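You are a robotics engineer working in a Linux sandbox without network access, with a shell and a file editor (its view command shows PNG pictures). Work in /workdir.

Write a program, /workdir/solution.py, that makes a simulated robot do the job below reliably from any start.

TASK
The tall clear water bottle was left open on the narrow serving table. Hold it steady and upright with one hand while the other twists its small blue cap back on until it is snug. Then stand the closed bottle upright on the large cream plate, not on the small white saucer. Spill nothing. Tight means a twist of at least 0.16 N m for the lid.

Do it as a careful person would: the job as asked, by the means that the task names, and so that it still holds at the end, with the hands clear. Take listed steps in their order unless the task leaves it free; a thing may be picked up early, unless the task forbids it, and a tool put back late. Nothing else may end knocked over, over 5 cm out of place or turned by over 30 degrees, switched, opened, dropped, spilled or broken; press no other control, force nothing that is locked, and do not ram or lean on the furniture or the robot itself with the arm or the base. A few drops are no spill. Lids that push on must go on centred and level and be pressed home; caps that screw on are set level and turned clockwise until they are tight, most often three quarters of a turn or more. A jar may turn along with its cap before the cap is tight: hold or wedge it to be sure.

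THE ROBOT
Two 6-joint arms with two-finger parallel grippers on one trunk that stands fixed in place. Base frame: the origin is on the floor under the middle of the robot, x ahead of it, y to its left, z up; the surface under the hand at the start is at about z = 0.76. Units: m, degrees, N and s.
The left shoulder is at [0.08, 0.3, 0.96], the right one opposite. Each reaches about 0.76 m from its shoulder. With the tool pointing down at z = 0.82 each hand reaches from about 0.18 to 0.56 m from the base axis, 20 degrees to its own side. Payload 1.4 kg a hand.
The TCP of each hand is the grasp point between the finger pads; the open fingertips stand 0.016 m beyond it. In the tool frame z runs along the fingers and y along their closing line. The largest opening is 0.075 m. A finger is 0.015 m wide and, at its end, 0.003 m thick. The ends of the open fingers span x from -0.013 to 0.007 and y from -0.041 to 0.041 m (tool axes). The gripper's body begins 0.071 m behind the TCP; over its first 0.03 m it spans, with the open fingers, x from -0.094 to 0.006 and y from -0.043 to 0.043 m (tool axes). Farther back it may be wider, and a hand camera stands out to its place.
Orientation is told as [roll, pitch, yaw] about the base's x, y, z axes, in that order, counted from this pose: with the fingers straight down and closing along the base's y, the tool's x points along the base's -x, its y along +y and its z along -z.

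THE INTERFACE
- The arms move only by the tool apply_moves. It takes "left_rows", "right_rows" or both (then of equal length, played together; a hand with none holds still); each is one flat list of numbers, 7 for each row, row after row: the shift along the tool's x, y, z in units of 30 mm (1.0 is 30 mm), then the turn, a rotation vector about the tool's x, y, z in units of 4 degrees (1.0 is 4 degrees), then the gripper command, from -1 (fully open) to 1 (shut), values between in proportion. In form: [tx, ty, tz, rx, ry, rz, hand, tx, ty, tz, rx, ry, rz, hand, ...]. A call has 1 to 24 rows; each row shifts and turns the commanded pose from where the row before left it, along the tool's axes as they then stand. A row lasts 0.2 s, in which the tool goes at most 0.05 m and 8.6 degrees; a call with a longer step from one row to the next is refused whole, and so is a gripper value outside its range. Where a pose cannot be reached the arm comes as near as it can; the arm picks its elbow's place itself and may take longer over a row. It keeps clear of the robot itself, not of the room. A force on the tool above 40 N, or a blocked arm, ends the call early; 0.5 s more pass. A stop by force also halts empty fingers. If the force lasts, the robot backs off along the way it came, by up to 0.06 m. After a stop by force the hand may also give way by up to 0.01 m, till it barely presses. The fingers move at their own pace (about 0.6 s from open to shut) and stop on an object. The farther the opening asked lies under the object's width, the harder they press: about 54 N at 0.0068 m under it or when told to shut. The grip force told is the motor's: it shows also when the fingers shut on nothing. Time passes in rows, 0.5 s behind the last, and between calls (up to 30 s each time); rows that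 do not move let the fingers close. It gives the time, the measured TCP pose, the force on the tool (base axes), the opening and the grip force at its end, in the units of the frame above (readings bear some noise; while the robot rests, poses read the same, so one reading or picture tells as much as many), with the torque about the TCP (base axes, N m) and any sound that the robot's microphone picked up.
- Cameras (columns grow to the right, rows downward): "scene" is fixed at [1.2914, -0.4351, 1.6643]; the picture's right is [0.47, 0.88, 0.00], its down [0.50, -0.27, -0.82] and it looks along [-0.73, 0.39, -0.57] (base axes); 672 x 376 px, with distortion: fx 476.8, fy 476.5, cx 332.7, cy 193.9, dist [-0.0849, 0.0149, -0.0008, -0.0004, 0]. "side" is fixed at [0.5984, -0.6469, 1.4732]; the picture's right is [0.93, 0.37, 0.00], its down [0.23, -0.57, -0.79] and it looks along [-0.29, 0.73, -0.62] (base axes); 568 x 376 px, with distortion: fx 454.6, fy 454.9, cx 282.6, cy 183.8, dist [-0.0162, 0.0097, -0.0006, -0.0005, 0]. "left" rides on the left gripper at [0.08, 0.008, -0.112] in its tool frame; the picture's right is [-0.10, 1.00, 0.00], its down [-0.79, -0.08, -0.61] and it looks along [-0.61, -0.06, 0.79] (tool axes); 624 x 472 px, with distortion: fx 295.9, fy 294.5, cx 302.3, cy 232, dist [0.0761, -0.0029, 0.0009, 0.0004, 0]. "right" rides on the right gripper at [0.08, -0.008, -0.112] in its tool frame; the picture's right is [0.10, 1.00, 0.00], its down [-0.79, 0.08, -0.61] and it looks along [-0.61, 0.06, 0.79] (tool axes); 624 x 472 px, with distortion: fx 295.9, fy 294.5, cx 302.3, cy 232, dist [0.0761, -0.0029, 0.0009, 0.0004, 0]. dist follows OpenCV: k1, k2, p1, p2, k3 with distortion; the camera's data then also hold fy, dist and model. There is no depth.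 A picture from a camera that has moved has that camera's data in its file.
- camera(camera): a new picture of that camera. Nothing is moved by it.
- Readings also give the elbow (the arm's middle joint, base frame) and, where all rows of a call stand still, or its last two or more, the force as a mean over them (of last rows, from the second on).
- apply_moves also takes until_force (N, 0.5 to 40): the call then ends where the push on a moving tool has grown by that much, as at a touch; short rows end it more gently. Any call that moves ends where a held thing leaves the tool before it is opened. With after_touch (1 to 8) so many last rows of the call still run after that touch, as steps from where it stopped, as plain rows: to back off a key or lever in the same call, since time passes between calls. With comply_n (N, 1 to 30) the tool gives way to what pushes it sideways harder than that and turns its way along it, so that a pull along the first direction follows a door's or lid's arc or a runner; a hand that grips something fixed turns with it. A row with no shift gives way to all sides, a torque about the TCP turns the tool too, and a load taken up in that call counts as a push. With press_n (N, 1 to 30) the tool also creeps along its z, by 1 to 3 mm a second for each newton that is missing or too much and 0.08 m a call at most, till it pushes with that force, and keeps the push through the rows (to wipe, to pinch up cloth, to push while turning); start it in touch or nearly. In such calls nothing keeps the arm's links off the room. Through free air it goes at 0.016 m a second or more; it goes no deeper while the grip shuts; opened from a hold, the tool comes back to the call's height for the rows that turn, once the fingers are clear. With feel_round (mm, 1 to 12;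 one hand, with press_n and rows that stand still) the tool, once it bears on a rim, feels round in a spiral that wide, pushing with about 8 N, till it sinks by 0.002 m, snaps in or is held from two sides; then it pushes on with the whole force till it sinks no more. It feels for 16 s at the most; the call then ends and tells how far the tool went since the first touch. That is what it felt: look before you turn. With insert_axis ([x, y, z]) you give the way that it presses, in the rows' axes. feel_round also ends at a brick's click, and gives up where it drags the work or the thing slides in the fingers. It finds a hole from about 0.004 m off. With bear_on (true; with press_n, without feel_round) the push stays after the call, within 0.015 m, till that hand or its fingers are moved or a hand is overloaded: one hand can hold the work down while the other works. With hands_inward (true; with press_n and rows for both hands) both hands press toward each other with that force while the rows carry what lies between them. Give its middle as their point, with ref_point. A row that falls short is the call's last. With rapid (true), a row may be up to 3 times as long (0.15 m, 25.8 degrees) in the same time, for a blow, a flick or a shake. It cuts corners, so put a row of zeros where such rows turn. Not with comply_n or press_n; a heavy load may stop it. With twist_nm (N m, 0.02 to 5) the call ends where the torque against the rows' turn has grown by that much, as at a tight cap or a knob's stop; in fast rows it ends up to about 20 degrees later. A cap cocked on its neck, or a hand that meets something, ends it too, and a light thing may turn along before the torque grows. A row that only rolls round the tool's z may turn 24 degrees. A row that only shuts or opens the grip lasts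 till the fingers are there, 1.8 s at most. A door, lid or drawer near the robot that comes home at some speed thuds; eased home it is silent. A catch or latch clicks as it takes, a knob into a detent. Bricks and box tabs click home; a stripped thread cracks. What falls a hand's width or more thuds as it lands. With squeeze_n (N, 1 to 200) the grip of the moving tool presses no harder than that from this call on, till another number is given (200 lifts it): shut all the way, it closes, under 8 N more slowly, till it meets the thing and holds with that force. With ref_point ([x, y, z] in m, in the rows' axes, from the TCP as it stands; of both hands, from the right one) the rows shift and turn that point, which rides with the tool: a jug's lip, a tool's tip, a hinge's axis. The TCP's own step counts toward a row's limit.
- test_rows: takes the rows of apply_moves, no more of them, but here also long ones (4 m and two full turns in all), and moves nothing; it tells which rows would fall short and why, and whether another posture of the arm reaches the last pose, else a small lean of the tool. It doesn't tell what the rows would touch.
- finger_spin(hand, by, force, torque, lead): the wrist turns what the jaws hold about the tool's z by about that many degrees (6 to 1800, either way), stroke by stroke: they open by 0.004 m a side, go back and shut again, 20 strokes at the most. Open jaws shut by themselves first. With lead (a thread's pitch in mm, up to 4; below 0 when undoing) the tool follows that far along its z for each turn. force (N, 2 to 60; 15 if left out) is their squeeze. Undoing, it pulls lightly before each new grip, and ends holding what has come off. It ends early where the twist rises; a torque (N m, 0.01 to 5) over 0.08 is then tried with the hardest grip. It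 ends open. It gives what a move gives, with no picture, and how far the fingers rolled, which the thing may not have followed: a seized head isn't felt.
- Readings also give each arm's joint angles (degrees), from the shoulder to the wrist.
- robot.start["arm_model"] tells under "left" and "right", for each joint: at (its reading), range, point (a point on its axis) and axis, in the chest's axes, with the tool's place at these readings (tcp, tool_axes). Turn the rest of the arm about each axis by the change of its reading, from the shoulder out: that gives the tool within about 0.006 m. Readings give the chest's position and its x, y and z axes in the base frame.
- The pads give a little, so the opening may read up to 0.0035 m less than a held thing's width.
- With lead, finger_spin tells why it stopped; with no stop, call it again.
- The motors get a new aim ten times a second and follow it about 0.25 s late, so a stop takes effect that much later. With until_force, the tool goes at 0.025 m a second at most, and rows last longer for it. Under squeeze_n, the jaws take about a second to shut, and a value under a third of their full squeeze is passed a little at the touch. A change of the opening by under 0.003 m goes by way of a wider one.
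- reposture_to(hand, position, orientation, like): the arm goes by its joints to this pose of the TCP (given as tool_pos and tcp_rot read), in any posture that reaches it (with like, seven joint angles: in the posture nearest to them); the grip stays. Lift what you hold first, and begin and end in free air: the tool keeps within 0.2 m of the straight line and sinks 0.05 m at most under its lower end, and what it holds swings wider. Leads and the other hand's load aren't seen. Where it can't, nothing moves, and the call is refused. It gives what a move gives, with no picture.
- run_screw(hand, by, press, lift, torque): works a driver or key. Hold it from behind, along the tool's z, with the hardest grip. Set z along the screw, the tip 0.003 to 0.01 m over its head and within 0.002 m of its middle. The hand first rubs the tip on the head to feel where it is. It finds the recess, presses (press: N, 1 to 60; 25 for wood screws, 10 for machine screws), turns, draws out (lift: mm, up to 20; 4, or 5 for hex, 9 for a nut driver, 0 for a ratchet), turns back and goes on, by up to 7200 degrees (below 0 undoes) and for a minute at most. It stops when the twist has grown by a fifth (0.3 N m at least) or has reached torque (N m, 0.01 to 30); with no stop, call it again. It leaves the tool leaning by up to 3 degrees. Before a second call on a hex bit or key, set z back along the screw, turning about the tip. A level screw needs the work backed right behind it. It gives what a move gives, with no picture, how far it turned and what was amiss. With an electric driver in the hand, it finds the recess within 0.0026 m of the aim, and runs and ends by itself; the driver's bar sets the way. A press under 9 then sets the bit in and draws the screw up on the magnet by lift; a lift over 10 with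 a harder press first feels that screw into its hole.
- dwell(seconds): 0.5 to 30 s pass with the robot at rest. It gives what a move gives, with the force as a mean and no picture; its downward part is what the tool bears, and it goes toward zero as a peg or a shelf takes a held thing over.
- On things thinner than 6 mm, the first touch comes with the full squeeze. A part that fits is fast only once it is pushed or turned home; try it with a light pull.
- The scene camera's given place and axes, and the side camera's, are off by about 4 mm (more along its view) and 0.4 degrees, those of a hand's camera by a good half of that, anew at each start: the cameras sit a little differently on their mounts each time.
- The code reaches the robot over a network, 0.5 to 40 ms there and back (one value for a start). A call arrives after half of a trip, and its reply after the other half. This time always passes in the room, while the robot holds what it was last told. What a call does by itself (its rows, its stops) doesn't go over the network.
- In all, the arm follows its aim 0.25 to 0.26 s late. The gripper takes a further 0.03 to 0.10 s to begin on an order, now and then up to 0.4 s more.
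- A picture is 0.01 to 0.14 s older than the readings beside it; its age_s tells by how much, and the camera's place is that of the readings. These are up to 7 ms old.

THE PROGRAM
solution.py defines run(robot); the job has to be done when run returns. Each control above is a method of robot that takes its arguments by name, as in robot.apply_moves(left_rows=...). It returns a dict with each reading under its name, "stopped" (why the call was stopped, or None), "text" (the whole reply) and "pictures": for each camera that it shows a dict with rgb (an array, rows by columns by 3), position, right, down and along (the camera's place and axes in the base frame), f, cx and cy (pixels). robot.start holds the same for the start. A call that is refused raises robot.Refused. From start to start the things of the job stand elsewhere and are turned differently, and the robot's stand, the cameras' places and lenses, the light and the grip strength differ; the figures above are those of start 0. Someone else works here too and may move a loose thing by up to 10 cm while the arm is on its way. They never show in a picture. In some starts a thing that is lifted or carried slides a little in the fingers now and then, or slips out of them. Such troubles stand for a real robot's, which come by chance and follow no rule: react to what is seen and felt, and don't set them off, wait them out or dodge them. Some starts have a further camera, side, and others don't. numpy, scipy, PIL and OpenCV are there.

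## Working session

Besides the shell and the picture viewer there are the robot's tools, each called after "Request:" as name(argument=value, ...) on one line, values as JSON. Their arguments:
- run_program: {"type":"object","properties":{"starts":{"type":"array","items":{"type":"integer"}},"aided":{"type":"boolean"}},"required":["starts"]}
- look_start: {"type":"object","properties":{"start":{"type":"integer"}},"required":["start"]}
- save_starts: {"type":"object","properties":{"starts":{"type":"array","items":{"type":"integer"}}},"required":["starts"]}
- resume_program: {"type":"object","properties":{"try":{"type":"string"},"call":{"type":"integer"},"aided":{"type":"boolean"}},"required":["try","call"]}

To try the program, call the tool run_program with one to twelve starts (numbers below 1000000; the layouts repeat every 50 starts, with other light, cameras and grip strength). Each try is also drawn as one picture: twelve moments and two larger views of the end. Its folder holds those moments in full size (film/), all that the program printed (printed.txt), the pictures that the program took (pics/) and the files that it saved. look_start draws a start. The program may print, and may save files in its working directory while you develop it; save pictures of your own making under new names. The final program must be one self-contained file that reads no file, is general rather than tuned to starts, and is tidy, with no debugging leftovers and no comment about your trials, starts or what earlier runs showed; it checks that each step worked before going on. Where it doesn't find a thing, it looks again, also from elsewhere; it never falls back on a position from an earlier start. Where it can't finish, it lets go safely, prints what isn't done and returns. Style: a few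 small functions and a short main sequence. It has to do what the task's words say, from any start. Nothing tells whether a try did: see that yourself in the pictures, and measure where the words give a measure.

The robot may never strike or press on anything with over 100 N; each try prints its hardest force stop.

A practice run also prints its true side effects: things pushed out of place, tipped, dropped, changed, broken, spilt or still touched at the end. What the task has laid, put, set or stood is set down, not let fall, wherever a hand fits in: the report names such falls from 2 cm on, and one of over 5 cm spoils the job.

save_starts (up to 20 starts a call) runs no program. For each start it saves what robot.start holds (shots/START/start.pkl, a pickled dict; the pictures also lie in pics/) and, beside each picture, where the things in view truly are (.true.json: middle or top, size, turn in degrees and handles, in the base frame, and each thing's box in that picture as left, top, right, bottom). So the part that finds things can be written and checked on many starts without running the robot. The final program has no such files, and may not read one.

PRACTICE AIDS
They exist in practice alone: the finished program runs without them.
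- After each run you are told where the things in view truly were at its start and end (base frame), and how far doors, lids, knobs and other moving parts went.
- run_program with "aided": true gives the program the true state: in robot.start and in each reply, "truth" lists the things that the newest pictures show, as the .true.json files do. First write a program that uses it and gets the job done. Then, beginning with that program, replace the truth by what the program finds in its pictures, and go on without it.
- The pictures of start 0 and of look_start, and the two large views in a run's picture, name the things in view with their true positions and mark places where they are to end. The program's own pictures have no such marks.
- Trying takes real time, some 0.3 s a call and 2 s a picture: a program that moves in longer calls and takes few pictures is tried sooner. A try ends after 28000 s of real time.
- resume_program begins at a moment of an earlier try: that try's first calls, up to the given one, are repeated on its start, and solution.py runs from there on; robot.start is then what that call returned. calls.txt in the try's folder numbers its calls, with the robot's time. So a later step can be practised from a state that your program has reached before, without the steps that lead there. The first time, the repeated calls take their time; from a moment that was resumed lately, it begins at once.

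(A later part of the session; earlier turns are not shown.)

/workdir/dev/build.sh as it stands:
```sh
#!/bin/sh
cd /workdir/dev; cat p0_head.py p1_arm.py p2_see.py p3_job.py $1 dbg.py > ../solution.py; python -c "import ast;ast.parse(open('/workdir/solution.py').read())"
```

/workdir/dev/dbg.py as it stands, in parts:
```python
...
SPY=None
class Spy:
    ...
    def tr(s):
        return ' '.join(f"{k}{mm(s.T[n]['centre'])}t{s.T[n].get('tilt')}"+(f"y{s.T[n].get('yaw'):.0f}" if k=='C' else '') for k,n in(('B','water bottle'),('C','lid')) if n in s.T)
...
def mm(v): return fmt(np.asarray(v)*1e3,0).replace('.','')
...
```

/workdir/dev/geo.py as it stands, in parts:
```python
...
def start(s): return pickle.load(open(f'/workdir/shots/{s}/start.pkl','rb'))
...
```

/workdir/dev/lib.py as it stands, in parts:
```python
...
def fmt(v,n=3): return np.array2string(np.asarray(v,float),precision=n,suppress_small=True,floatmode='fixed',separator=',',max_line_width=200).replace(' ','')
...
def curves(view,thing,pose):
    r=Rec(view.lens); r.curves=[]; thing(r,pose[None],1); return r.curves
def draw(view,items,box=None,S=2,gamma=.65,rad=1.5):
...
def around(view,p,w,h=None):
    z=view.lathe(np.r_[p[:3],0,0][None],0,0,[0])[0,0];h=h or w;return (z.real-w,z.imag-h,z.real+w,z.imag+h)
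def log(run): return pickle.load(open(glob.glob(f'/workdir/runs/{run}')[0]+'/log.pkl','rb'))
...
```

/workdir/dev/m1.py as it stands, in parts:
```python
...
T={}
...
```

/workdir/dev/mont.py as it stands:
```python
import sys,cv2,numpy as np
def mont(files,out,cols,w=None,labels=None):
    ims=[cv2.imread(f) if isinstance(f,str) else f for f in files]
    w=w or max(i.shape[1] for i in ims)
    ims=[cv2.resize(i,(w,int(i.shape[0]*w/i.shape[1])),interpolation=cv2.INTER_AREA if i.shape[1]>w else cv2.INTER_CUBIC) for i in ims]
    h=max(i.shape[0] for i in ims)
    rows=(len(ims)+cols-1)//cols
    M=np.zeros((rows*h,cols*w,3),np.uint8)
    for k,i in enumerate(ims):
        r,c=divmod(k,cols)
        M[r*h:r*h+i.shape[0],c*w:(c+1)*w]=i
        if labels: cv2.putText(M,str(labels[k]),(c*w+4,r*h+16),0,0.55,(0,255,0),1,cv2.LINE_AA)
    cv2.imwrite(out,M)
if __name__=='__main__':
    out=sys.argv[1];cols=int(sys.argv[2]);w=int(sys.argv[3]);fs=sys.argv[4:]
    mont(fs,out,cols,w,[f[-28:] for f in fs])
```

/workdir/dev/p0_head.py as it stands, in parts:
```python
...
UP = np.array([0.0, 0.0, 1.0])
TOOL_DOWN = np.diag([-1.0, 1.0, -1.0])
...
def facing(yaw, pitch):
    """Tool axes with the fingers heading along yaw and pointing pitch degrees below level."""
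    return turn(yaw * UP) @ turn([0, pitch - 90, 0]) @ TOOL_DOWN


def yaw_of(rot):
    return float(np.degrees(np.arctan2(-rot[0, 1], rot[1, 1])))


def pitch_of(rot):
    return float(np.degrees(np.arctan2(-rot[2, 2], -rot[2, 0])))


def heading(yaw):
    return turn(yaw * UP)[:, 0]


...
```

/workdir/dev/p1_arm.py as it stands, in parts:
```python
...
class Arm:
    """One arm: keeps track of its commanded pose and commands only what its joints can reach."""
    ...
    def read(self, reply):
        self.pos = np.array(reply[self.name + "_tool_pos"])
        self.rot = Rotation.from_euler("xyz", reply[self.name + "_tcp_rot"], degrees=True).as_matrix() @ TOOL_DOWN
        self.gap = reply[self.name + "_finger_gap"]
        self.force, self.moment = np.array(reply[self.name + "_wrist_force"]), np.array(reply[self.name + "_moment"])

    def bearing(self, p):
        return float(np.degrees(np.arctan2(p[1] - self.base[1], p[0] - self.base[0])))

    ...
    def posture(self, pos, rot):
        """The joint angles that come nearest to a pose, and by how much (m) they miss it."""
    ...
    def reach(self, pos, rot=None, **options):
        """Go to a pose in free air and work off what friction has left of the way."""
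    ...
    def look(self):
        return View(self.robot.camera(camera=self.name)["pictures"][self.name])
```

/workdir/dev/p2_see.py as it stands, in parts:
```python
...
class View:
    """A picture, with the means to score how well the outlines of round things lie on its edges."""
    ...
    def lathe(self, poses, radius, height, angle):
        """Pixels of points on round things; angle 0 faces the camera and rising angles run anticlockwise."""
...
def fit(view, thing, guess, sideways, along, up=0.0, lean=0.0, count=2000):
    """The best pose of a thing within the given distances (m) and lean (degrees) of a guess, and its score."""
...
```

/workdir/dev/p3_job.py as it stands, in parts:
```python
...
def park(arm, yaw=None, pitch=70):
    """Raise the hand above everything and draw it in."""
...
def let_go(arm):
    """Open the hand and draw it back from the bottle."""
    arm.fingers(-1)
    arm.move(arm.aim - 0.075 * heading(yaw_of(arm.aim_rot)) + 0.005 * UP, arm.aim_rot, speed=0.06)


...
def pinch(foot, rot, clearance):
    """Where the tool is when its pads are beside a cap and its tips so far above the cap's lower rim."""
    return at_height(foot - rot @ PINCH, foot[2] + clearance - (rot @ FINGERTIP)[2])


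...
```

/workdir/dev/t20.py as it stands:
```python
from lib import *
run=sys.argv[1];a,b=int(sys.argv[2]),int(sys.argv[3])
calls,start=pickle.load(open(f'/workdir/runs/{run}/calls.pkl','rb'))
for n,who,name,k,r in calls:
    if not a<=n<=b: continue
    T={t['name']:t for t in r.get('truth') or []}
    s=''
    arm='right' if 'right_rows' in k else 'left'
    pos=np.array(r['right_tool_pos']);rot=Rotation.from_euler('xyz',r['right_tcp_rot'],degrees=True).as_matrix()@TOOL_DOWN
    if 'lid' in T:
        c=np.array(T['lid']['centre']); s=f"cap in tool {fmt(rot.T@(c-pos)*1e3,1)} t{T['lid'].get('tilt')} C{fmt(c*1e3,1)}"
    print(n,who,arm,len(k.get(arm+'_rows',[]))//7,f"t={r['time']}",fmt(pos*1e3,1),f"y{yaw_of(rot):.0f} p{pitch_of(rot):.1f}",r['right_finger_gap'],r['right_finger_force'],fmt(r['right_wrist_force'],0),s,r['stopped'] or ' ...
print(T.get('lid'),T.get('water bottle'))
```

View /workdir/dev/o.png

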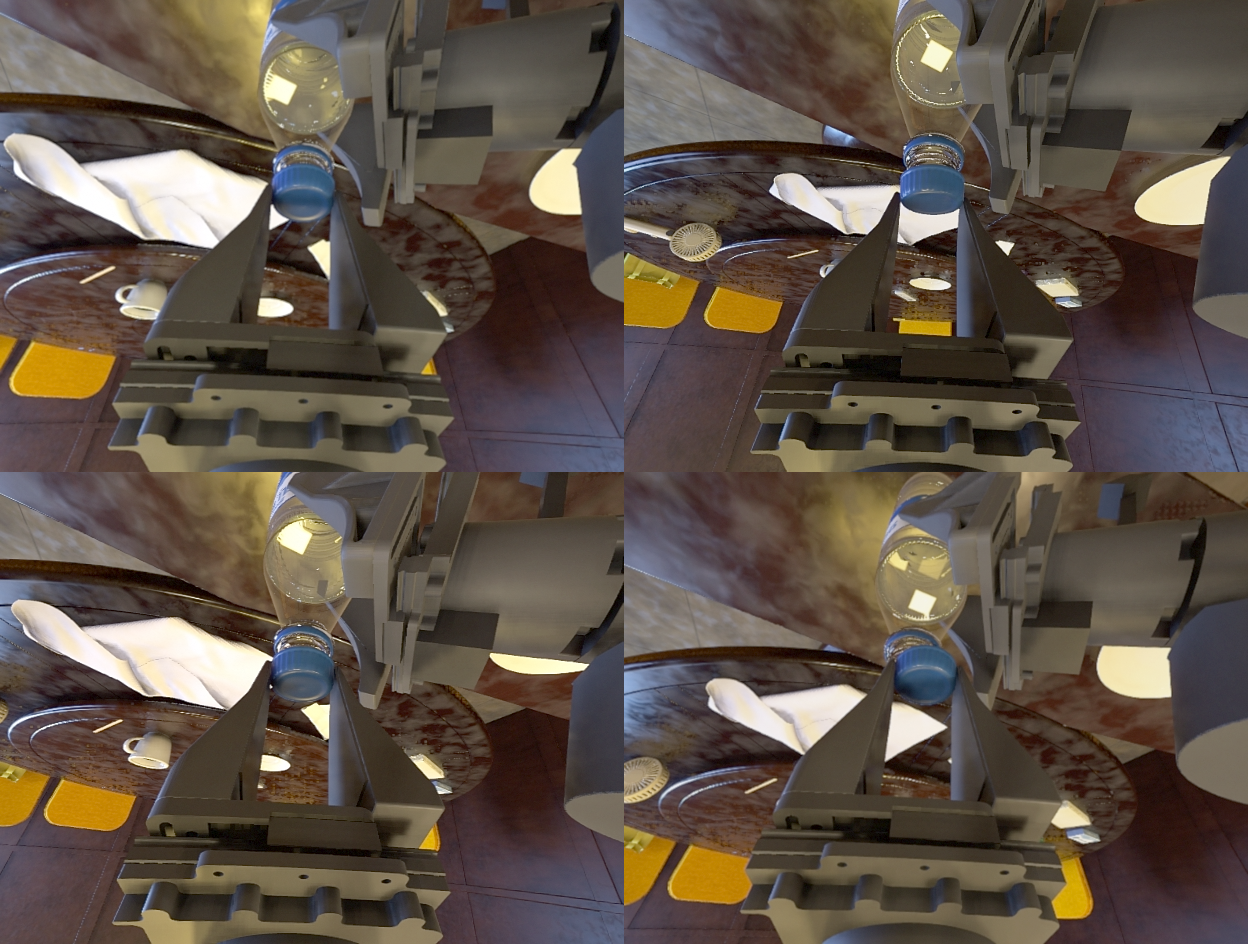

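```bash
cd /workdir/dev; cat > t21.py <<'E'
from lib import *
exec(open('p3_job.py').read())
def note(*a,**k): pass
def rotof(r,a='right'): return Rotation.from_euler('xyz',r[a+'_tcp_rot'],degrees=True).as_matrix()@TOOL_DOWN
ims=[]
for run,i in (('023_start150',21),('023_start152',40),('023_start153',55),('023_start151',None),('023_start155',None),('023_start153',96)):
    L=log(run)
    if i is None: i=[j for j,l in enumerate(L) if l[0]=='seat_cap'][3]
    who,cam,r=L[i]; v=View(r['pictures'][cam]); R=r['reply']; pos=np.array(R['right_tool_pos']); rot=rotof(R)
    guess=pos-pinch(np.zeros(3),rot,0.003)
    cap,s=fit(v,cap_held,np.r_[guess,0,0],.005,.007,.009)
    mouth,s2=fit(v,neck_open,cap,.008,.008,0)
    way=heading(yaw_of(rot)); tc=np.array(r['T']['lid']['centre'])-r['T']['water bottle']['centre']
    print(run,round(pitch_of(rot)),s,s2,'cap in tool',fmt(rot.T@(cap[:3]-pos)*1e3,1),'off along',round((cap-mouth)[:3]@way*1e3,1),'true',round((tc*[1,1,0])@way*1e3,1))
    ims.append(draw(v,[(curves(v,cap_held,cap),(0,0,255)),(curves(v,neck_open,mouth),(0,255,0))],around(v,cap,52,58),S=5))
mont(ims,'o.png',3,520)
E
python t21.py
```

```text
023_start150 70 0.5796638131141663 0.6297149658203125 cap in tool [5.5,-0.7,25.7] off along -1.4 true -2.2
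023_start152 62 0.6427018642425537 0.6806740760803223 cap in tool [9.5,2.0,21.4] off along 1.6 true -1.9
023_start153 73 0.6728746294975281 0.11611229181289673 cap in tool [7.8,-0.7,28.8] off along 3.5 true -3.8
023_start151 78 0.6772058010101318 0.45542073249816895 cap in tool [5.0,0.2,30.4] off along -10.1 true -1.5
023_start155 82 0.630548894405365 0.4134823679924011 cap in tool [3.5,2.6,29.4] off along -8.7 true -1.0
023_start153 73 0.6561960577964783 0.11896108090877533 cap in tool [9.8,0.1,26.3] off along 3.4 true -2.5
```

View /workdir/dev/o.png

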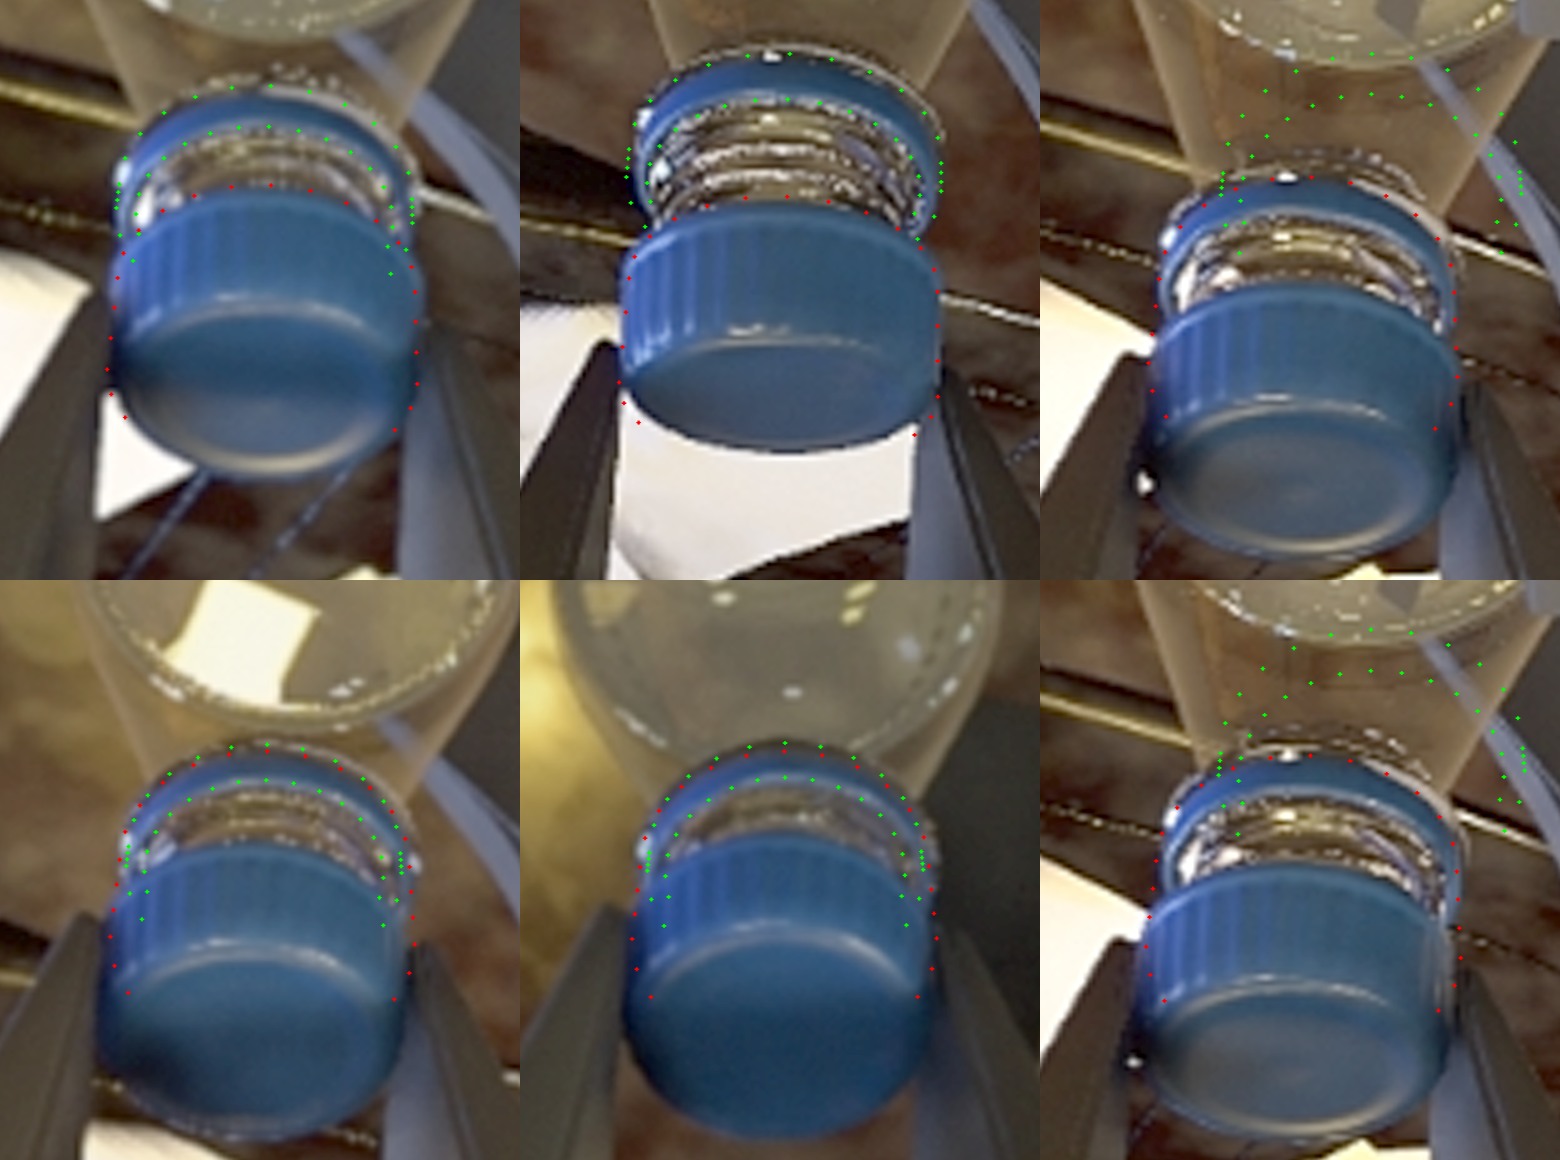

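```bash
cd /workdir/dev; python t20.py 023_start152 86 160 | grep -v -e ' take_bottle' | cut -c1-150 | head -48; python t20.py 023_start153 182 206 | cut -c1-150;  python t20.py 023_start153 338 362 | cut -c1-150
```

```text
86 take_cap right 1 t=119.5 [627.8,-289.8,791.4] y1 p62.3 0.075 0.0 [-7.,0.,1.] cap in tool [9.9,-3.2,23.5] t0 C[630.0,-293.0,766.0] 
88 take_cap right 2 t=120.7 [632.2,-290.3,787.3] y1 p61.4 0.075 0.0 [0.,0.,2.] cap in tool [12.2,-2.7,17.6] t0 C[630.0,-293.0,766.0] 
89 take_cap right 1 t=121.5 [628.2,-292.5,779.3] y1 p61.8 0.075 0.1 [6.,-0.,2.] cap in tool [4.7,-0.5,12.6] t0 C[630.0,-293.0,766.0] 
90 take_cap right 3 t=122.7 [628.1,-292.5,778.9] y1 p61.7 0.075 0.1 [3.,-0.,4.] cap in tool [4.4,-0.6,12.3] t0 C[630.0,-293.0,766.0] 
91 take_cap right 1 t=126.5 [629.9,-289.1,777.9] y2 p61.2 0.0307 17.1 [-1.,0.,4.] cap in tool [5.1,2.0,9.6] t0 C[630.0,-287.0,767.0] 
92 take_cap right 7 t=128.5 [626.2,-290.8,807.6] y1 p63.4 0.0307 16.5 [-5.,-0.,-2.] cap in tool [6.7,1.7,10.8] t2 C[625.0,-289.0,795.0] 
93 put_cap_on right 17 t=132.7 [371.1,-295.4,1024.6] y1 p62.4 0.0304 17.1 [1.,1.,-1.] cap in tool [8.6,-1.6,11.9] t6 C[369.0,-297.0,1010.0] 
94 put_cap_on right 4 t=134.1 [363.9,-367.1,1026.9] y-12 p62.2 0.0304 17.0 [-1.,-0.,-2.] cap in tool [9.3,-1.4,12.0] t6 C[361.0,-368.0,1012.0] 
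95 hop left 24 t=140.1 [363.6,-367.6,1026.9] y-13 p62.2 0.0304 16.9 [1.,0.,1.] cap in tool [9.1,-0.9,12.0] t6 C[361.0,-368.0,1012.0] 
96 let_go left 1 t=141.1 [363.6,-367.6,1027.0] y-13 p62.2 0.0304 16.9 [-0.,-0.,-1.] cap in tool [9.2,-0.9,12.1] t6 C[361.0,-368.0,1012.0] 
97 let_go left 10 t=143.8 [363.6,-367.6,1027.0] y-13 p62.2 0.0304 17.2 [0.,1.,-1.] cap in tool [9.2,-0.9,12.1] t6 C[361.0,-368.0,1012.0] 
98 park right 3 t=145.0 [296.2,-385.4,1074.6] y-20 p70.6 0.0304 17.1 [-2.,0.,-4.] cap in tool [9.3,-2.3,12.2] t14 C[291.0,-386.0,1060.0] 
99 park right 1 t=145.7 [296.3,-385.3,1074.7] y-20 p70.6 0.0304 16.4 [0.,-0.,-2.] cap in tool [9.4,-2.4,12.3] t14 C[291.0,-386.0,1060.0] 
100 park left 3 t=146.9 [296.3,-385.3,1074.8] y-20 p70.5 0.0304 17.2 [-1.,1.,-2.] cap in tool [9.4,-2.4,12.4] t14 C[291.0,-386.0,1060.0] 
101 park left 8 t=149.2 [296.3,-385.4,1074.9] y-20 p70.5 0.0304 17.3 [-1.,1.,-2.] cap in tool [9.5,-2.3,12.5] t13 C[291.0,-386.0,1060.0] 
102 park left 18 t=153.6 [296.4,-385.4,1075.1] y-20 p70.5 0.0304 16.8 [-0.,0.,-2.] cap in tool [9.3,-2.3,11.7] t13 C[291.0,-386.0,1061.0] 
105 park right 15 t=157.5 [237.0,-122.8,1077.3] y45 p62.5 0.0304 16.7 [3.,1.,2.] cap in tool [7.2,-1.6,13.5] t6 C[238.0,-124.0,1062.0] 
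107 park right 8 t=159.8 [304.7,-254.0,1077.3] y10 p70.1 0.0304 17.1 [-3.,0.,-2.] cap in tool [8.5,-0.3,12.1] t13 C[301.0,-255.0,1063.0] 
109 park right 8 t=162.2 [284.8,-405.4,1077.9] y-25 p71.9 0.0304 17.0 [-2.,2.,-2.] cap in tool [11.0,-2.4,13.2] t16 C[278.0,-405.0,1062.0] 
111 park left 10 t=164.9 [284.8,-405.5,1078.0] y-25 p71.9 0.0304 17.0 [-1.,2.,-2.] cap in tool [10.7,-2.4,12.3] t16 C[278.0,-405.0,1063.0] 
113 park left 10 t=167.7 [284.8,-405.5,1078.0] y-25 p71.9 0.0304 17.1 [-1.,0.,-2.] cap in tool [10.7,-2.4,12.3] t16 C[278.0,-405.0,1063.0] 
115 park right 2 t=176.5 [294.6,-386.9,1077.3] y-20 p70.4 0.0304 16.9 [2.,-2.,2.] cap in tool [10.6,-3.3,12.5] t15 C[288.0,-388.0,1062.0] 
116 park left 1 t=177.3 [294.8,-386.4,1077.3] y-20 p70.4 0.0304 17.0 [1.,-1.,1.] cap in tool [9.7,-3.5,12.8] t15 C[289.0,-388.0,1062.0] 
140 put_cap_on right 4 t=207.3 [351.1,-406.1,1033.4] y-20 p61.7 0.0304 17.1 [-1.,1.,1.] cap in tool [9.6,-1.9,12.3] t7 C[348.0,-407.0,1018.0] 
141 put_cap_on right 1 t=208.1 [351.2,-405.9,1033.3] y-20 p61.7 0.0304 17.2 [-1.,-1.,1.] cap in tool [9.6,-2.1,12.2] t7 C[348.0,-407.0,1018.0] 
142 hop left 24 t=214.2 [351.1,-405.8,1032.9] y-20 p61.8 0.0304 17.3 [-0.,-0.,1.] cap in tool [9.2,-2.2,12.0] t7 C[348.0,-407.0,1018.0] 
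143 put_cap_on right 6 t=216.1 [447.5,-352.8,1028.8] y-8 p61.8 0.0304 16.8 [-6.,0.,-4.] cap in tool [8.9,-2.5,12.0] t7 C[445.0,-355.0,1014.0] 
145 seat_cap right 1 t=217.4 [448.8,-353.2,1034.4] y-8 p61.8 0.0304 17.3 [-5.,0.,-2.] cap in tool [9.5,-2.1,12.4] t7 C[446.0,-355.0,1019.0] 
146 seat_cap right 23 t=222.9 [534.9,-154.8,1032.3] y17 p61.7 0.0304 16.6 [-9.,-3.,-5.] cap in tool [9.0,-1.9,13.6] t7 C[534.0,-157.0,1016.0] 
147 seat_cap right 1 t=223.7 [534.1,-154.6,1028.1] y17 p62.3 0.0304 16.6 [-5.,-3.,-3.] cap in tool [8.8,-1.0,13.6] t8 C[533.0,-156.0,1012.0] 
148 seat_cap right 1 t=224.8 [535.0,-153.2,1032.0] y17 p61.7 0.0304 16.7 [4.,1.,3.] cap in tool [8.1,-1.7,13.8] t7 C[535.0,-155.0,1016.0] 
149 seat_cap right 1 t=225.6 [534.5,-153.6,1028.6] y17 p62.2 0.0304 16.8 [3.,1.,3.] cap in tool [8.5,-1.2,14.3] t8 C[534.0,-155.0,1012.0] 
151 seat_cap right 1 t=226.7 [517.3,-150.3,1021.3] y18 p63.2 0.0304 16.8 [10.,2.,4.] cap in tool [8.1,-1.5,14.2] t9 C[517.0,-152.0,1005.0] 
152 land right 12 t=229.9 [515.6,-148.1,1002.2] y18 p62.3 0.0304 16.6 [2.,2.,1.] cap in tool [8.8,0.6,13.7] t8 C[514.0,-148.0,986.0] 
153 land right 2 t=230.8 [516.6,-148.0,997.5] y18 p62.4 0.0304 16.5 [5.,2.,3.] cap in tool [8.7,1.4,14.1] t8 C[515.0,-147.0,981.0] 
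154 land right 2 t=231.8 [517.0,-147.9,997.0] y18 p62.1 0.0304 17.5 [6.,3.,5.] cap in tool [8.1,1.1,13.8] t7 C[516.0,-147.0,981.0] 
156 land right 12 t=235.2 [518.1,-157.0,1001.4] y18 p62.5 0.0304 16.7 [3.,2.,2.] cap in tool [8.5,0.4,14.1] t8 C[517.0,-157.0,985.0] 
157 land right 2 t=236.2 [518.6,-156.9,997.4] y18 p62.5 0.0304 17.4 [3.,2.,4.] cap in tool [8.9,0.4,13.8] t8 C[517.0,-157.0,981.0] 
158 land right 2 t=237.2 [518.8,-156.8,997.3] y18 p62.2 0.0304 17.2 [5.,2.,5.] cap in tool [8.3,0.1,14.0] t8 C[518.0,-157.0,981.0] 
160 land right 12 t=240.6 [519.6,-154.5,1004.7] y18 p62.0 0.0304 17.0 [2.,1.,2.] cap in tool [7.7,0.7,13.7] t7 C[519.0,-154.0,989.0] 
{'name': 'lid', 'centre': [0.519, -0.154, 0.989], 'size': [0.032, 0.032, 0.013], 'yaw': -80.0, 'tilt': 7, 'foot_top_z': [0.979, 0.998]} {'name': 'wate
182 take_cap right 2 t=268.9 [479.4,-452.0,775.2] y-21 p73.6 0.0751 0.0 [1.,0.,3.] cap in tool [-0.7,-7.2,9.8] t0 C[480.0,-460.0,766.0] 
183 take_cap right 1 t=269.7 [478.3,-450.9,771.1] y-21 p73.5 0.0751 0.0 [1.,-1.,3.] cap in tool [-3.2,-7.9,6.3] t0 C[480.0,-460.0,766.0] 
184 take_cap right 1 t=270.4 [477.9,-450.6,770.2] y-21 p73.7 0.0751 0.0 [-5.,2.,3.] cap in tool [-3.9,-8.0,5.5] t0 C[480.0,-460.0,766.0] 
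185 take_cap right 3 t=271.5 [477.8,-450.8,770.3] y-21 p73.7 0.075 0.0 [-2.,0.,5.] cap in tool [-3.9,-7.8,5.6] t0 C[480.0,-460.0,766.0] 
186 take_cap right 1 t=275.3 [481.5,-446.6,768.6] y-21 p73.5 0.0309 16.3 [-6.,4.,6.] cap in tool [-3.1,-5.5,2.4] t0 C[483.0,-453.0,767.0] 
187 take_cap right 7 t=277.2 [473.7,-446.7,799.4] y-21 p75.4 0.0308 16.5 [-0.,-1.,-2.] cap in tool [-1.9,-6.8,3.9] t2 C[474.0,-454.0,796.0] 
188 put_cap_on right 13 t=280.5 [352.8,-403.8,1023.9] y-20 p75.0 0.0308 16.4 [-0.,1.,-2.] cap in tool [-2.3,-9.5,5.7] t2 C[353.0,-414.0,1019.0] 
189 put_cap_on right 1 t=281.3 [352.8,-403.8,1023.9] y-20 p75.0 0.0308 16.1 [0.,1.,-2.] cap in tool [-2.3,-9.5,5.7] t2 C[353.0,-414.0,1019.0] 
190 put_cap_on right 4 t=282.6 [367.3,-338.4,1026.9] y-7 p74.5 0.0308 16.5 [-1.,-0.,-2.] cap in tool [-2.1,-4.3,4.6] t2 C[370.0,-343.0,1023.0] 
192 seat_cap right 1 t=283.9 [367.3,-338.3,1026.8] y-7 p74.5 0.0308 16.2 [2.,-1.,3.] cap in tool [-2.1,-4.4,4.5] t2 C[370.0,-343.0,1023.0] 
193 seat_cap right 19 t=288.5 [439.6,-179.3,1022.3] y18 p73.9 0.0308 16.0 [1.,-1.,-1.] cap in tool [-4.4,6.9,5.7] t2 C[443.0,-171.0,1018.0] 
194 seat_cap right 1 t=289.2 [439.4,-176.8,1023.3] y18 p73.9 0.0308 15.8 [-6.,-2.,-3.] cap in tool [-4.7,7.3,5.8] t2 C[443.0,-168.0,1019.0] 
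196 seat_cap right 1 t=290.4 [429.4,-183.8,1017.8] y17 p74.9 0.0308 16.1 [1.,2.,1.] cap in tool [-4.3,9.5,6.1] t3 C[432.0,-173.0,1013.0] 
197 land right 12 t=293.5 [428.5,-184.5,994.8] y16 p73.8 0.0308 16.3 [1.,1.,2.] cap in tool [-3.8,8.4,5.1] t2 C[431.0,-175.0,991.0] 
198 land right 2 t=294.4 [428.2,-184.9,990.4] y16 p73.9 0.0308 15.8 [0.,1.,2.] cap in tool [-4.3,8.7,4.8] t2 C[431.0,-175.0,987.0] 
199 land right 2 t=295.3 [428.6,-184.6,985.8] y16 p73.9 0.0308 15.9 [2.,2.,2.] cap in tool [-4.7,8.2,5.3] t2 C[432.0,-175.0,982.0] 
200 land right 2 t=296.3 [428.7,-184.8,983.3] y16 p73.8 0.0308 15.9 [4.,2.,3.] cap in tool [-4.8,8.5,4.8] t2 C[432.0,-175.0,980.0] 
201 land right 2 t=297.2 [428.9,-184.6,982.9] y16 p73.4 0.0308 16.9 [4.,1.,6.] cap in tool [-4.6,8.3,4.4] t2 C[432.0,-175.0,980.0] 
203 land right 12 t=300.6 [436.4,-191.0,987.1] y16 p73.8 0.0308 16.6 [-2.,0.,0.] cap in tool [-4.9,7.6,4.6] t3 C[440.0,-182.0,984.0] 
204 land right 2 t=301.5 [436.4,-191.0,983.5] y16 p73.7 0.0308 16.6 [2.,0.,3.] cap in tool [-4.8,7.6,5.0] t3 C[440.0,-182.0,980.0] 
205 land right 2 t=302.4 [436.7,-190.8,983.1] y16 p73.5 0.0308 15.9 [4.,2.,7.] cap in tool [-4.5,7.5,4.6] t3 C[440.0,-182.0,980.0] 
{'name': 'lid', 'centre': [0.44, -0.182, 0.98], 'size': [0.032, 0.032, 0.013], 'yaw': -53.0, 'tilt': 3, 'foot_top_z': [0.973, 0.987]} {'name': 'water 
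338 take_cap right 2 t=473.1 [399.3,-252.7,772.8] y8 p73.8 0.075 0.0 [1.,0.,1.] cap in tool [-4.0,2.8,8.3] t0 C[405.0,-249.0,766.0] 
339 take_cap right 1 t=473.9 [400.7,-252.3,770.6] y8 p73.5 0.075 0.1 [1.,-1.,2.] cap in tool [-3.2,2.6,5.8] t0 C[405.0,-249.0,766.0] 
340 take_cap right 1 t=474.6 [400.3,-252.4,770.2] y8 p73.5 0.0749 0.0 [-3.,-2.,3.] cap in tool [-3.7,2.7,5.5] t0 C[405.0,-249.0,766.0] 
341 take_cap right 1 t=475.3 [400.2,-252.2,770.2] y8 p73.5 0.0749 0.0 [-1.,1.,5.] cap in tool [-3.8,2.5,5.5] t0 C[405.0,-249.0,766.0] 
342 take_cap right 3 t=476.4 [400.2,-252.1,770.2] y8 p73.5 0.0749 0.0 [-4.,-1.,9.] cap in tool [-3.8,2.4,5.5] t0 C[405.0,-249.0,766.0] 
343 take_cap right 1 t=480.2 [400.6,-245.0,768.5] y8 p73.3 0.0308 16.2 [-1.,-1.,8.] cap in tool [-3.3,3.4,2.7] t0 C[404.0,-241.0,767.0] 
344 take_cap right 7 t=482.2 [394.9,-251.9,803.8] y8 p75.0 0.0308 16.1 [2.,1.,-2.] cap in tool [-2.6,2.4,3.6] t3 C[398.0,-249.0,801.0] 
345 put_cap_on right 12 t=485.2 [366.1,-257.6,1025.9] y8 p74.6 0.0308 16.0 [-1.,-1.,-2.] cap in tool [-2.2,3.1,4.7] t2 C[369.0,-254.0,1022.0] 
346 put_cap_on right 6 t=487.0 [362.9,-364.5,1027.7] y-12 p74.5 0.0308 16.4 [3.,1.,1.] cap in tool [-1.4,-6.1,4.2] t2 C[364.0,-371.0,1024.0] 
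347 hop left 24 t=492.7 [362.8,-364.7,1027.7] y-12 p74.5 0.0308 16.6 [2.,-0.,1.] cap in tool [-1.5,-5.9,4.2] t2 C[364.0,-371.0,1024.0] 
348 put_cap_on right 2 t=493.6 [365.6,-339.4,1029.2] y-7 p74.1 0.0308 16.6 [2.,-2.,3.] cap in tool [-1.1,-5.4,3.6] t2 C[367.0,-345.0,1026.0] 
350 seat_cap right 1 t=494.9 [365.4,-338.3,1011.5] y-7 p74.4 0.0308 16.6 [4.,-1.,2.] cap in tool [-1.3,-5.5,4.0] t2 C[367.0,-344.0,1008.0] 
351 seat_cap right 20 t=499.9 [449.1,-176.2,1009.2] y18 p73.8 0.0308 16.5 [-10.,-3.,-5.] cap in tool [-3.5,8.2,4.4] t3 C[451.0,-167.0,1006.0] 
352 seat_cap right 1 t=500.6 [449.0,-175.2,1008.5] y18 p73.8 0.0308 16.1 [-5.,-3.,-4.] cap in tool [-4.2,6.9,4.9] t3 C[452.0,-167.0,1005.0] 
353 seat_cap right 1 t=501.3 [449.5,-173.3,1007.7] y18 p73.9 0.0308 16.6 [-5.,-2.,-3.] cap in tool [-3.7,7.1,4.9] t3 C[452.0,-165.0,1004.0] 
355 seat_cap right 2 t=502.8 [434.9,-184.0,1003.2] y17 p74.4 0.0308 16.8 [9.,4.,4.] cap in tool [-3.6,8.9,5.4] t3 C[437.0,-174.0,999.0] 
356 land right 12 t=505.8 [433.3,-184.4,996.2] y17 p73.8 0.0308 16.9 [1.,1.,-0.] cap in tool [-4.2,8.2,4.6] t3 C[436.0,-175.0,993.0] 
357 land right 2 t=506.8 [433.6,-184.2,991.8] y17 p73.8 0.0308 16.4 [2.,1.,1.] cap in tool [-3.9,8.1,4.1] t3 C[436.0,-175.0,989.0] 
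358 land right 2 t=507.7 [433.4,-184.4,987.5] y17 p73.9 0.0308 16.4 [2.,1.,3.] cap in tool [-4.0,8.3,4.8] t3 C[436.0,-175.0,984.0] 
359 land right 2 t=508.7 [433.9,-184.2,983.4] y17 p73.9 0.0308 16.0 [2.,2.,2.] cap in tool [-3.5,8.2,4.6] t3 C[436.0,-175.0,980.0] 
360 land right 2 t=509.6 [434.3,-184.0,983.1] y17 p73.7 0.0308 16.2 [5.,2.,5.] cap in tool [-4.1,7.9,4.4] t3 C[437.0,-175.0,980.0] 
362 land right 12 t=513.1 [440.2,-189.6,989.4] y16 p73.6 0.0308 16.5 [1.,2.,1.] cap in tool [-3.0,7.7,4.4] t3 C[442.0,-181.0,986.0] 
{'name': 'lid', 'centre': [0.442, -0.181, 0.986], 'size': [0.032, 0.032, 0.013], 'yaw': -94.0, 'tilt': 3, 'foot_top_z': [0.979, 0.994]} {'name': 'wate
```

```bash
cd /workdir/dev; cat > t22.py <<'E'
from lib import *
exec(open('p3_job.py').read())
def note(*a,**k): pass
def rotof(r,a='right'): return Rotation.from_euler('xyz',r[a+'_tcp_rot'],degrees=True).as_matrix()@TOOL_DOWN
def px(v,P): return v.lathe(np.c_[P,np.zeros((len(P),2))],0,0,[0])
ims=[]
for run,i in (('023_start150',17),('023_start152',36),('023_start153',50),('023_start150',16),('023_start152',22),('023_start153',83)):
    L=log(run)
    who,cam,r=L[i]; v=View(r['pictures'][cam]); R=r['reply']; pos=np.array(R['right_tool_pos']); rot=rotof(R); g=R['right_finger_gap']/2
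    guess=pos-pinch(np.zeros(3),rot,0.003 if g<.03 else .016)
    th=cap_lying
    cap,s=fit(v,th,np.r_[guess,0,0],.005,.007,.009,10)
    print(run,who,round(pitch_of(rot)),s,'cap in tool',fmt(rot.T@(cap[:3]-pos)*1e3,1),fmt(np.degrees(cap[3:]),1))
    tips=np.array([[x,sy*g,.016] for sy in(1,-1) for x in np.linspace(-.013,.007,5)]+[[0,sy*g,z] for sy in(1,-1) for z in (0,.005,.01)])
    ims.append(draw(v,[(curves(v,th,cap),(0,0,255)),([px(v,pos+tips@rot.T)],(0,255,0))],around(v,cap,52,58) if g<.03 else around(v,cap,104,116),S=5,rad=3))
mont(ims,'o.png',3,520)
E
python t22.py
```

```text
023_start150 seat_cap 70 0.8561475276947021 cap in tool [3.3,0.1,24.5] [7.4,-1.3]
023_start152 seat_cap 62 0.907494843006134 cap in tool [7.7,1.7,26.2] [5.6,0.6]
023_start153 seat_cap 74 0.7788677215576172 cap in tool [0.9,0.5,26.4] [13.2,-10.0]
023_start150 take_cap 70 0.9597745537757874 cap in tool [6.9,0.1,33.8] [-1.7,-1.8]
023_start152 take_cap 62 0.9582064747810364 cap in tool [9.3,-2.6,33.0] [-0.9,-0.8]
023_start153 take_cap 73 0.9617573618888855 cap in tool [6.0,0.8,32.8] [6.3,-1.3]
```

View /workdir/dev/o.png

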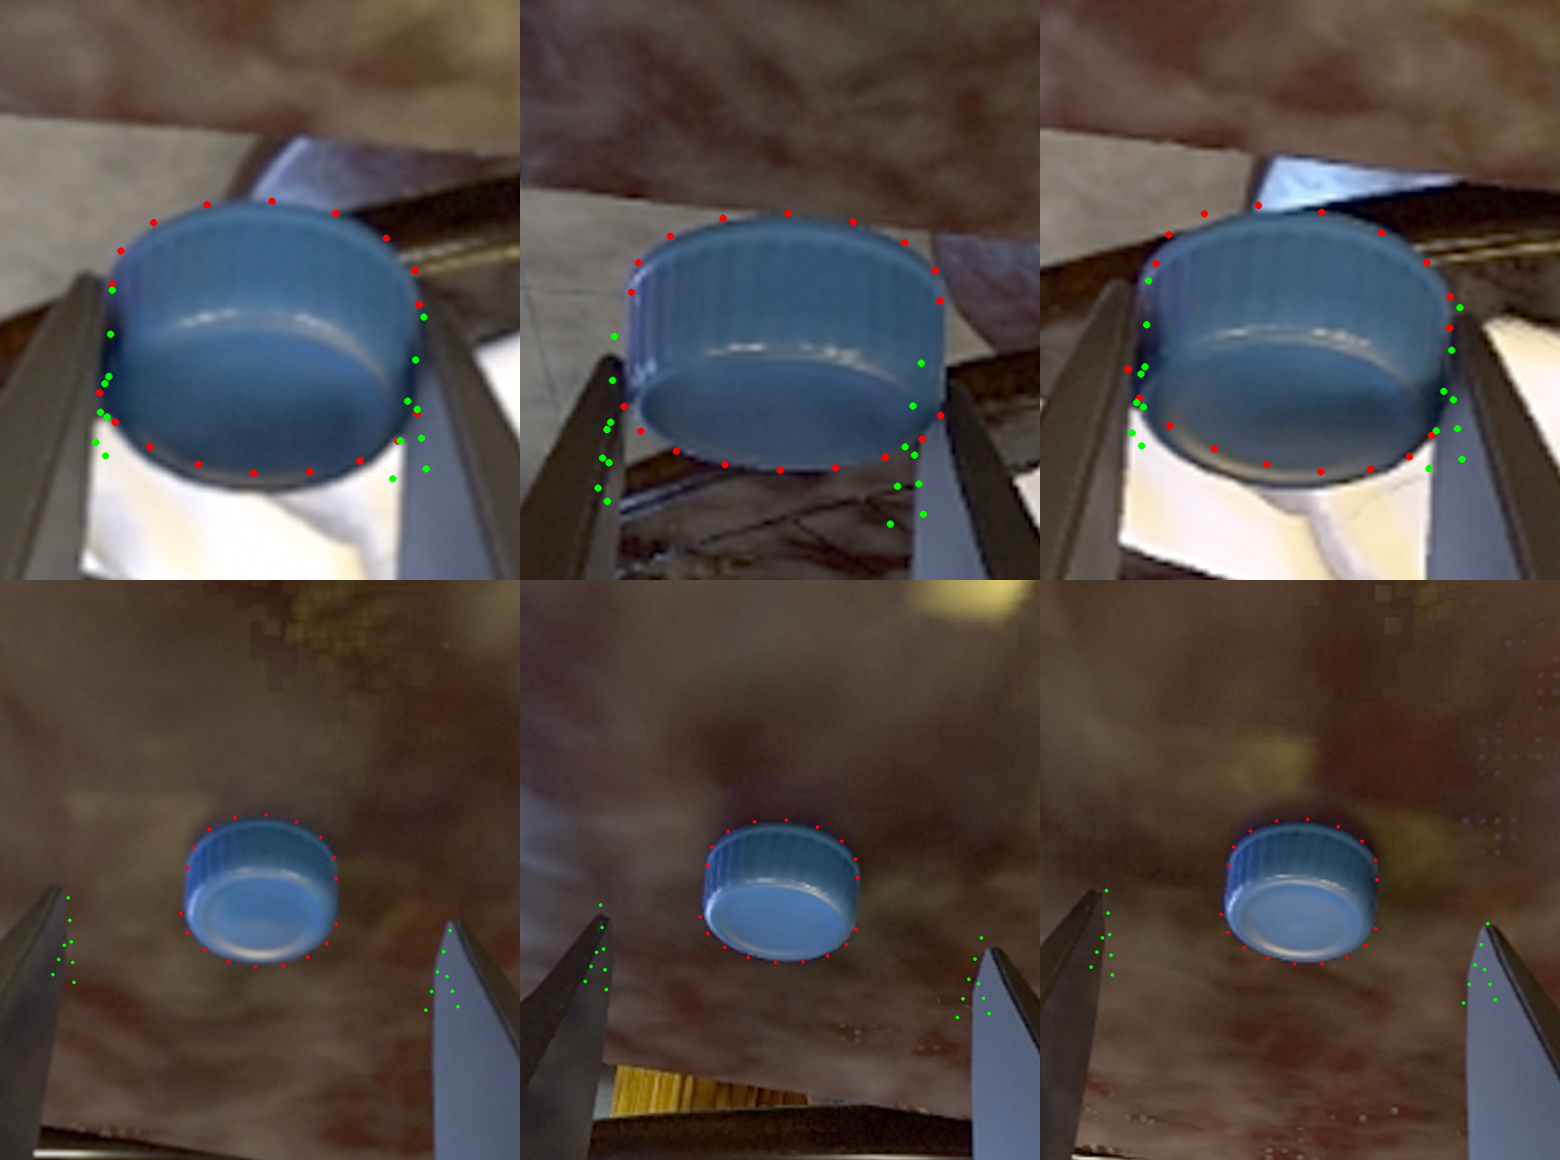

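```bash
cd /workdir/dev; cat > x_side.py <<'E'

def run(robot):
    robot.start.update(robot.dwell(seconds=.5))
    L,R=Arm(robot,'left'),Arm(robot,'right'); R.grip=1; L.grip=-1 if L.gap>.07 else 1
    if L.grip>0: let_go(L)
    park(L)
    p=np.array([.40,-.06,1.06]); yaw=R.bearing(p); pitch=pitch_of(R.rot)
    R.reach(p,facing(yaw,pitch)); R.look()
    for d in (0,):
        rot=facing(yaw-90+d,58); cam=p-.19*heading(yaw-90+d)-.012*UP
        L.reach(cam-rot@np.array([.08,.008,-.112]),rot); L.look(); note(pitch,mm(L.pos-L.goal),SPY.tr(),show=True)
E
./build.sh x_side.py; python - <<'E'
exec(open('/workdir/dev/lib.py').read())
import types
c,s=pickle.load(open('/workdir/runs/023_start150/calls.pkl','rb'))
L=Arm(types.SimpleNamespace(start=s),'left');R=Arm(types.SimpleNamespace(start=s),'right')
p=np.array([.40,-.06,1.06]); yaw=R.bearing(p)
rot=facing(yaw-90,58); cam=p-.19*heading(yaw-90)-.012*UP; t=cam-rot@np.array([.08,.008,-.112]); print(yaw,t,L.posture(t,rot),R.posture(p,facing(yaw,70)))
E
```

```text
35.233477942352096 [ 0.35723261 -0.0133155   0.99541215] (array([45.44282698, 15.49951558, 86.40808425, 46.43344285, 85.06987898,
       -7.93500263]), np.float64(1.308510372883526e-15)) (array([3.52386172e+01, 2.90211577e+01, 4.89263847e+01, 8.20504792e+01,
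       9.00046706e+01, 3.29332836e-03]), np.float64(1.9180323523417885e-10))
```

```bash
cd /workdir/dev; sed -i 's/rot=facing(yaw-90+d,58); cam=p-.19\*heading(yaw-90+d)-.012\*UP/rot=facing(yaw-90+d,25); cam=p-.215*heading(yaw-90+d)-.012*UP/' x_side.py; ./build.sh x_side.py; python - <<'E'
exec(open('/workdir/dev/lib.py').read())
import types
c,s=pickle.load(open('/workdir/runs/023_start150/calls.pkl','rb'))
L=Arm(types.SimpleNamespace(start=s),'left');R=Arm(types.SimpleNamespace(start=s),'right')
p=np.array([.40,-.06,1.06]); yaw=R.bearing(p)
rot=facing(yaw-90,25); cam=p-.215*heading(yaw-90)-.012*UP; t=cam-rot@np.array([.08,.008,-.112]); print(yaw,t,L.posture(t,rot),R.posture(p,facing(yaw,70)))
E
```

```text
35.233477942352096 [3.47495027e-01 4.71301879e-04 1.07317138e+00] (array([ 42.24308144, -11.7879634 , 116.31957911,  11.00058966,
        78.66054689,  -5.37070785]), np.float64(4.836909420620155e-14)) (array([3.52386172e+01, 2.90211577e+01, 4.89263847e+01, 8.20504792e+01,
       9.00046706e+01, 3.29332836e-03]), np.float64(1.9180323523417885e-10))
```

Request:
resume_program(try="023_start152", call=97, aided=true)

```text
start 152: the program ran to its end; ended at 166 s after 14 calls; force stops 0; side effects: water bottle/cap is still touched; picture: runs/024_start152/film.png
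truly, at the start (base frame, m): water bottle middle [0.504, -0.282, 0.866], turned 118.0 degrees; side plate middle [0.582, 0.335, 0.77], turned 47.0 degrees; lid middle [0.63, -0.293, 0.766], turned -90.0 degrees
truly, at the end (base frame, m): water bottle middle [0.516, -0.136, 0.866], turned 120.0 degrees; side plate middle [0.582, 0.335, 0.77], turned 47.0 degrees; lid middle [0.4, -0.06, 1.043], turned -63.0 degrees
[14 p1] 62.3 [-0,0,-2] B[516,-136,866]t0 C[400,-60,1043]t6y-63
```

```bash
cd /workdir/dev; python - <<'E'
exec(open('/workdir/dev/lib.py').read())
L=log('024_start152')
v=View(L[1][2]['pictures']['left'])
a=draw(v,[],S=1)[::-1,::-1]; b=draw(v,[],(230,150,380,290),S=6)[::-1,::-1]
mont([np.ascontiguousarray(a),np.ascontiguousarray(b)],'o.png',2,750)
E
```

```text
(no output)
```

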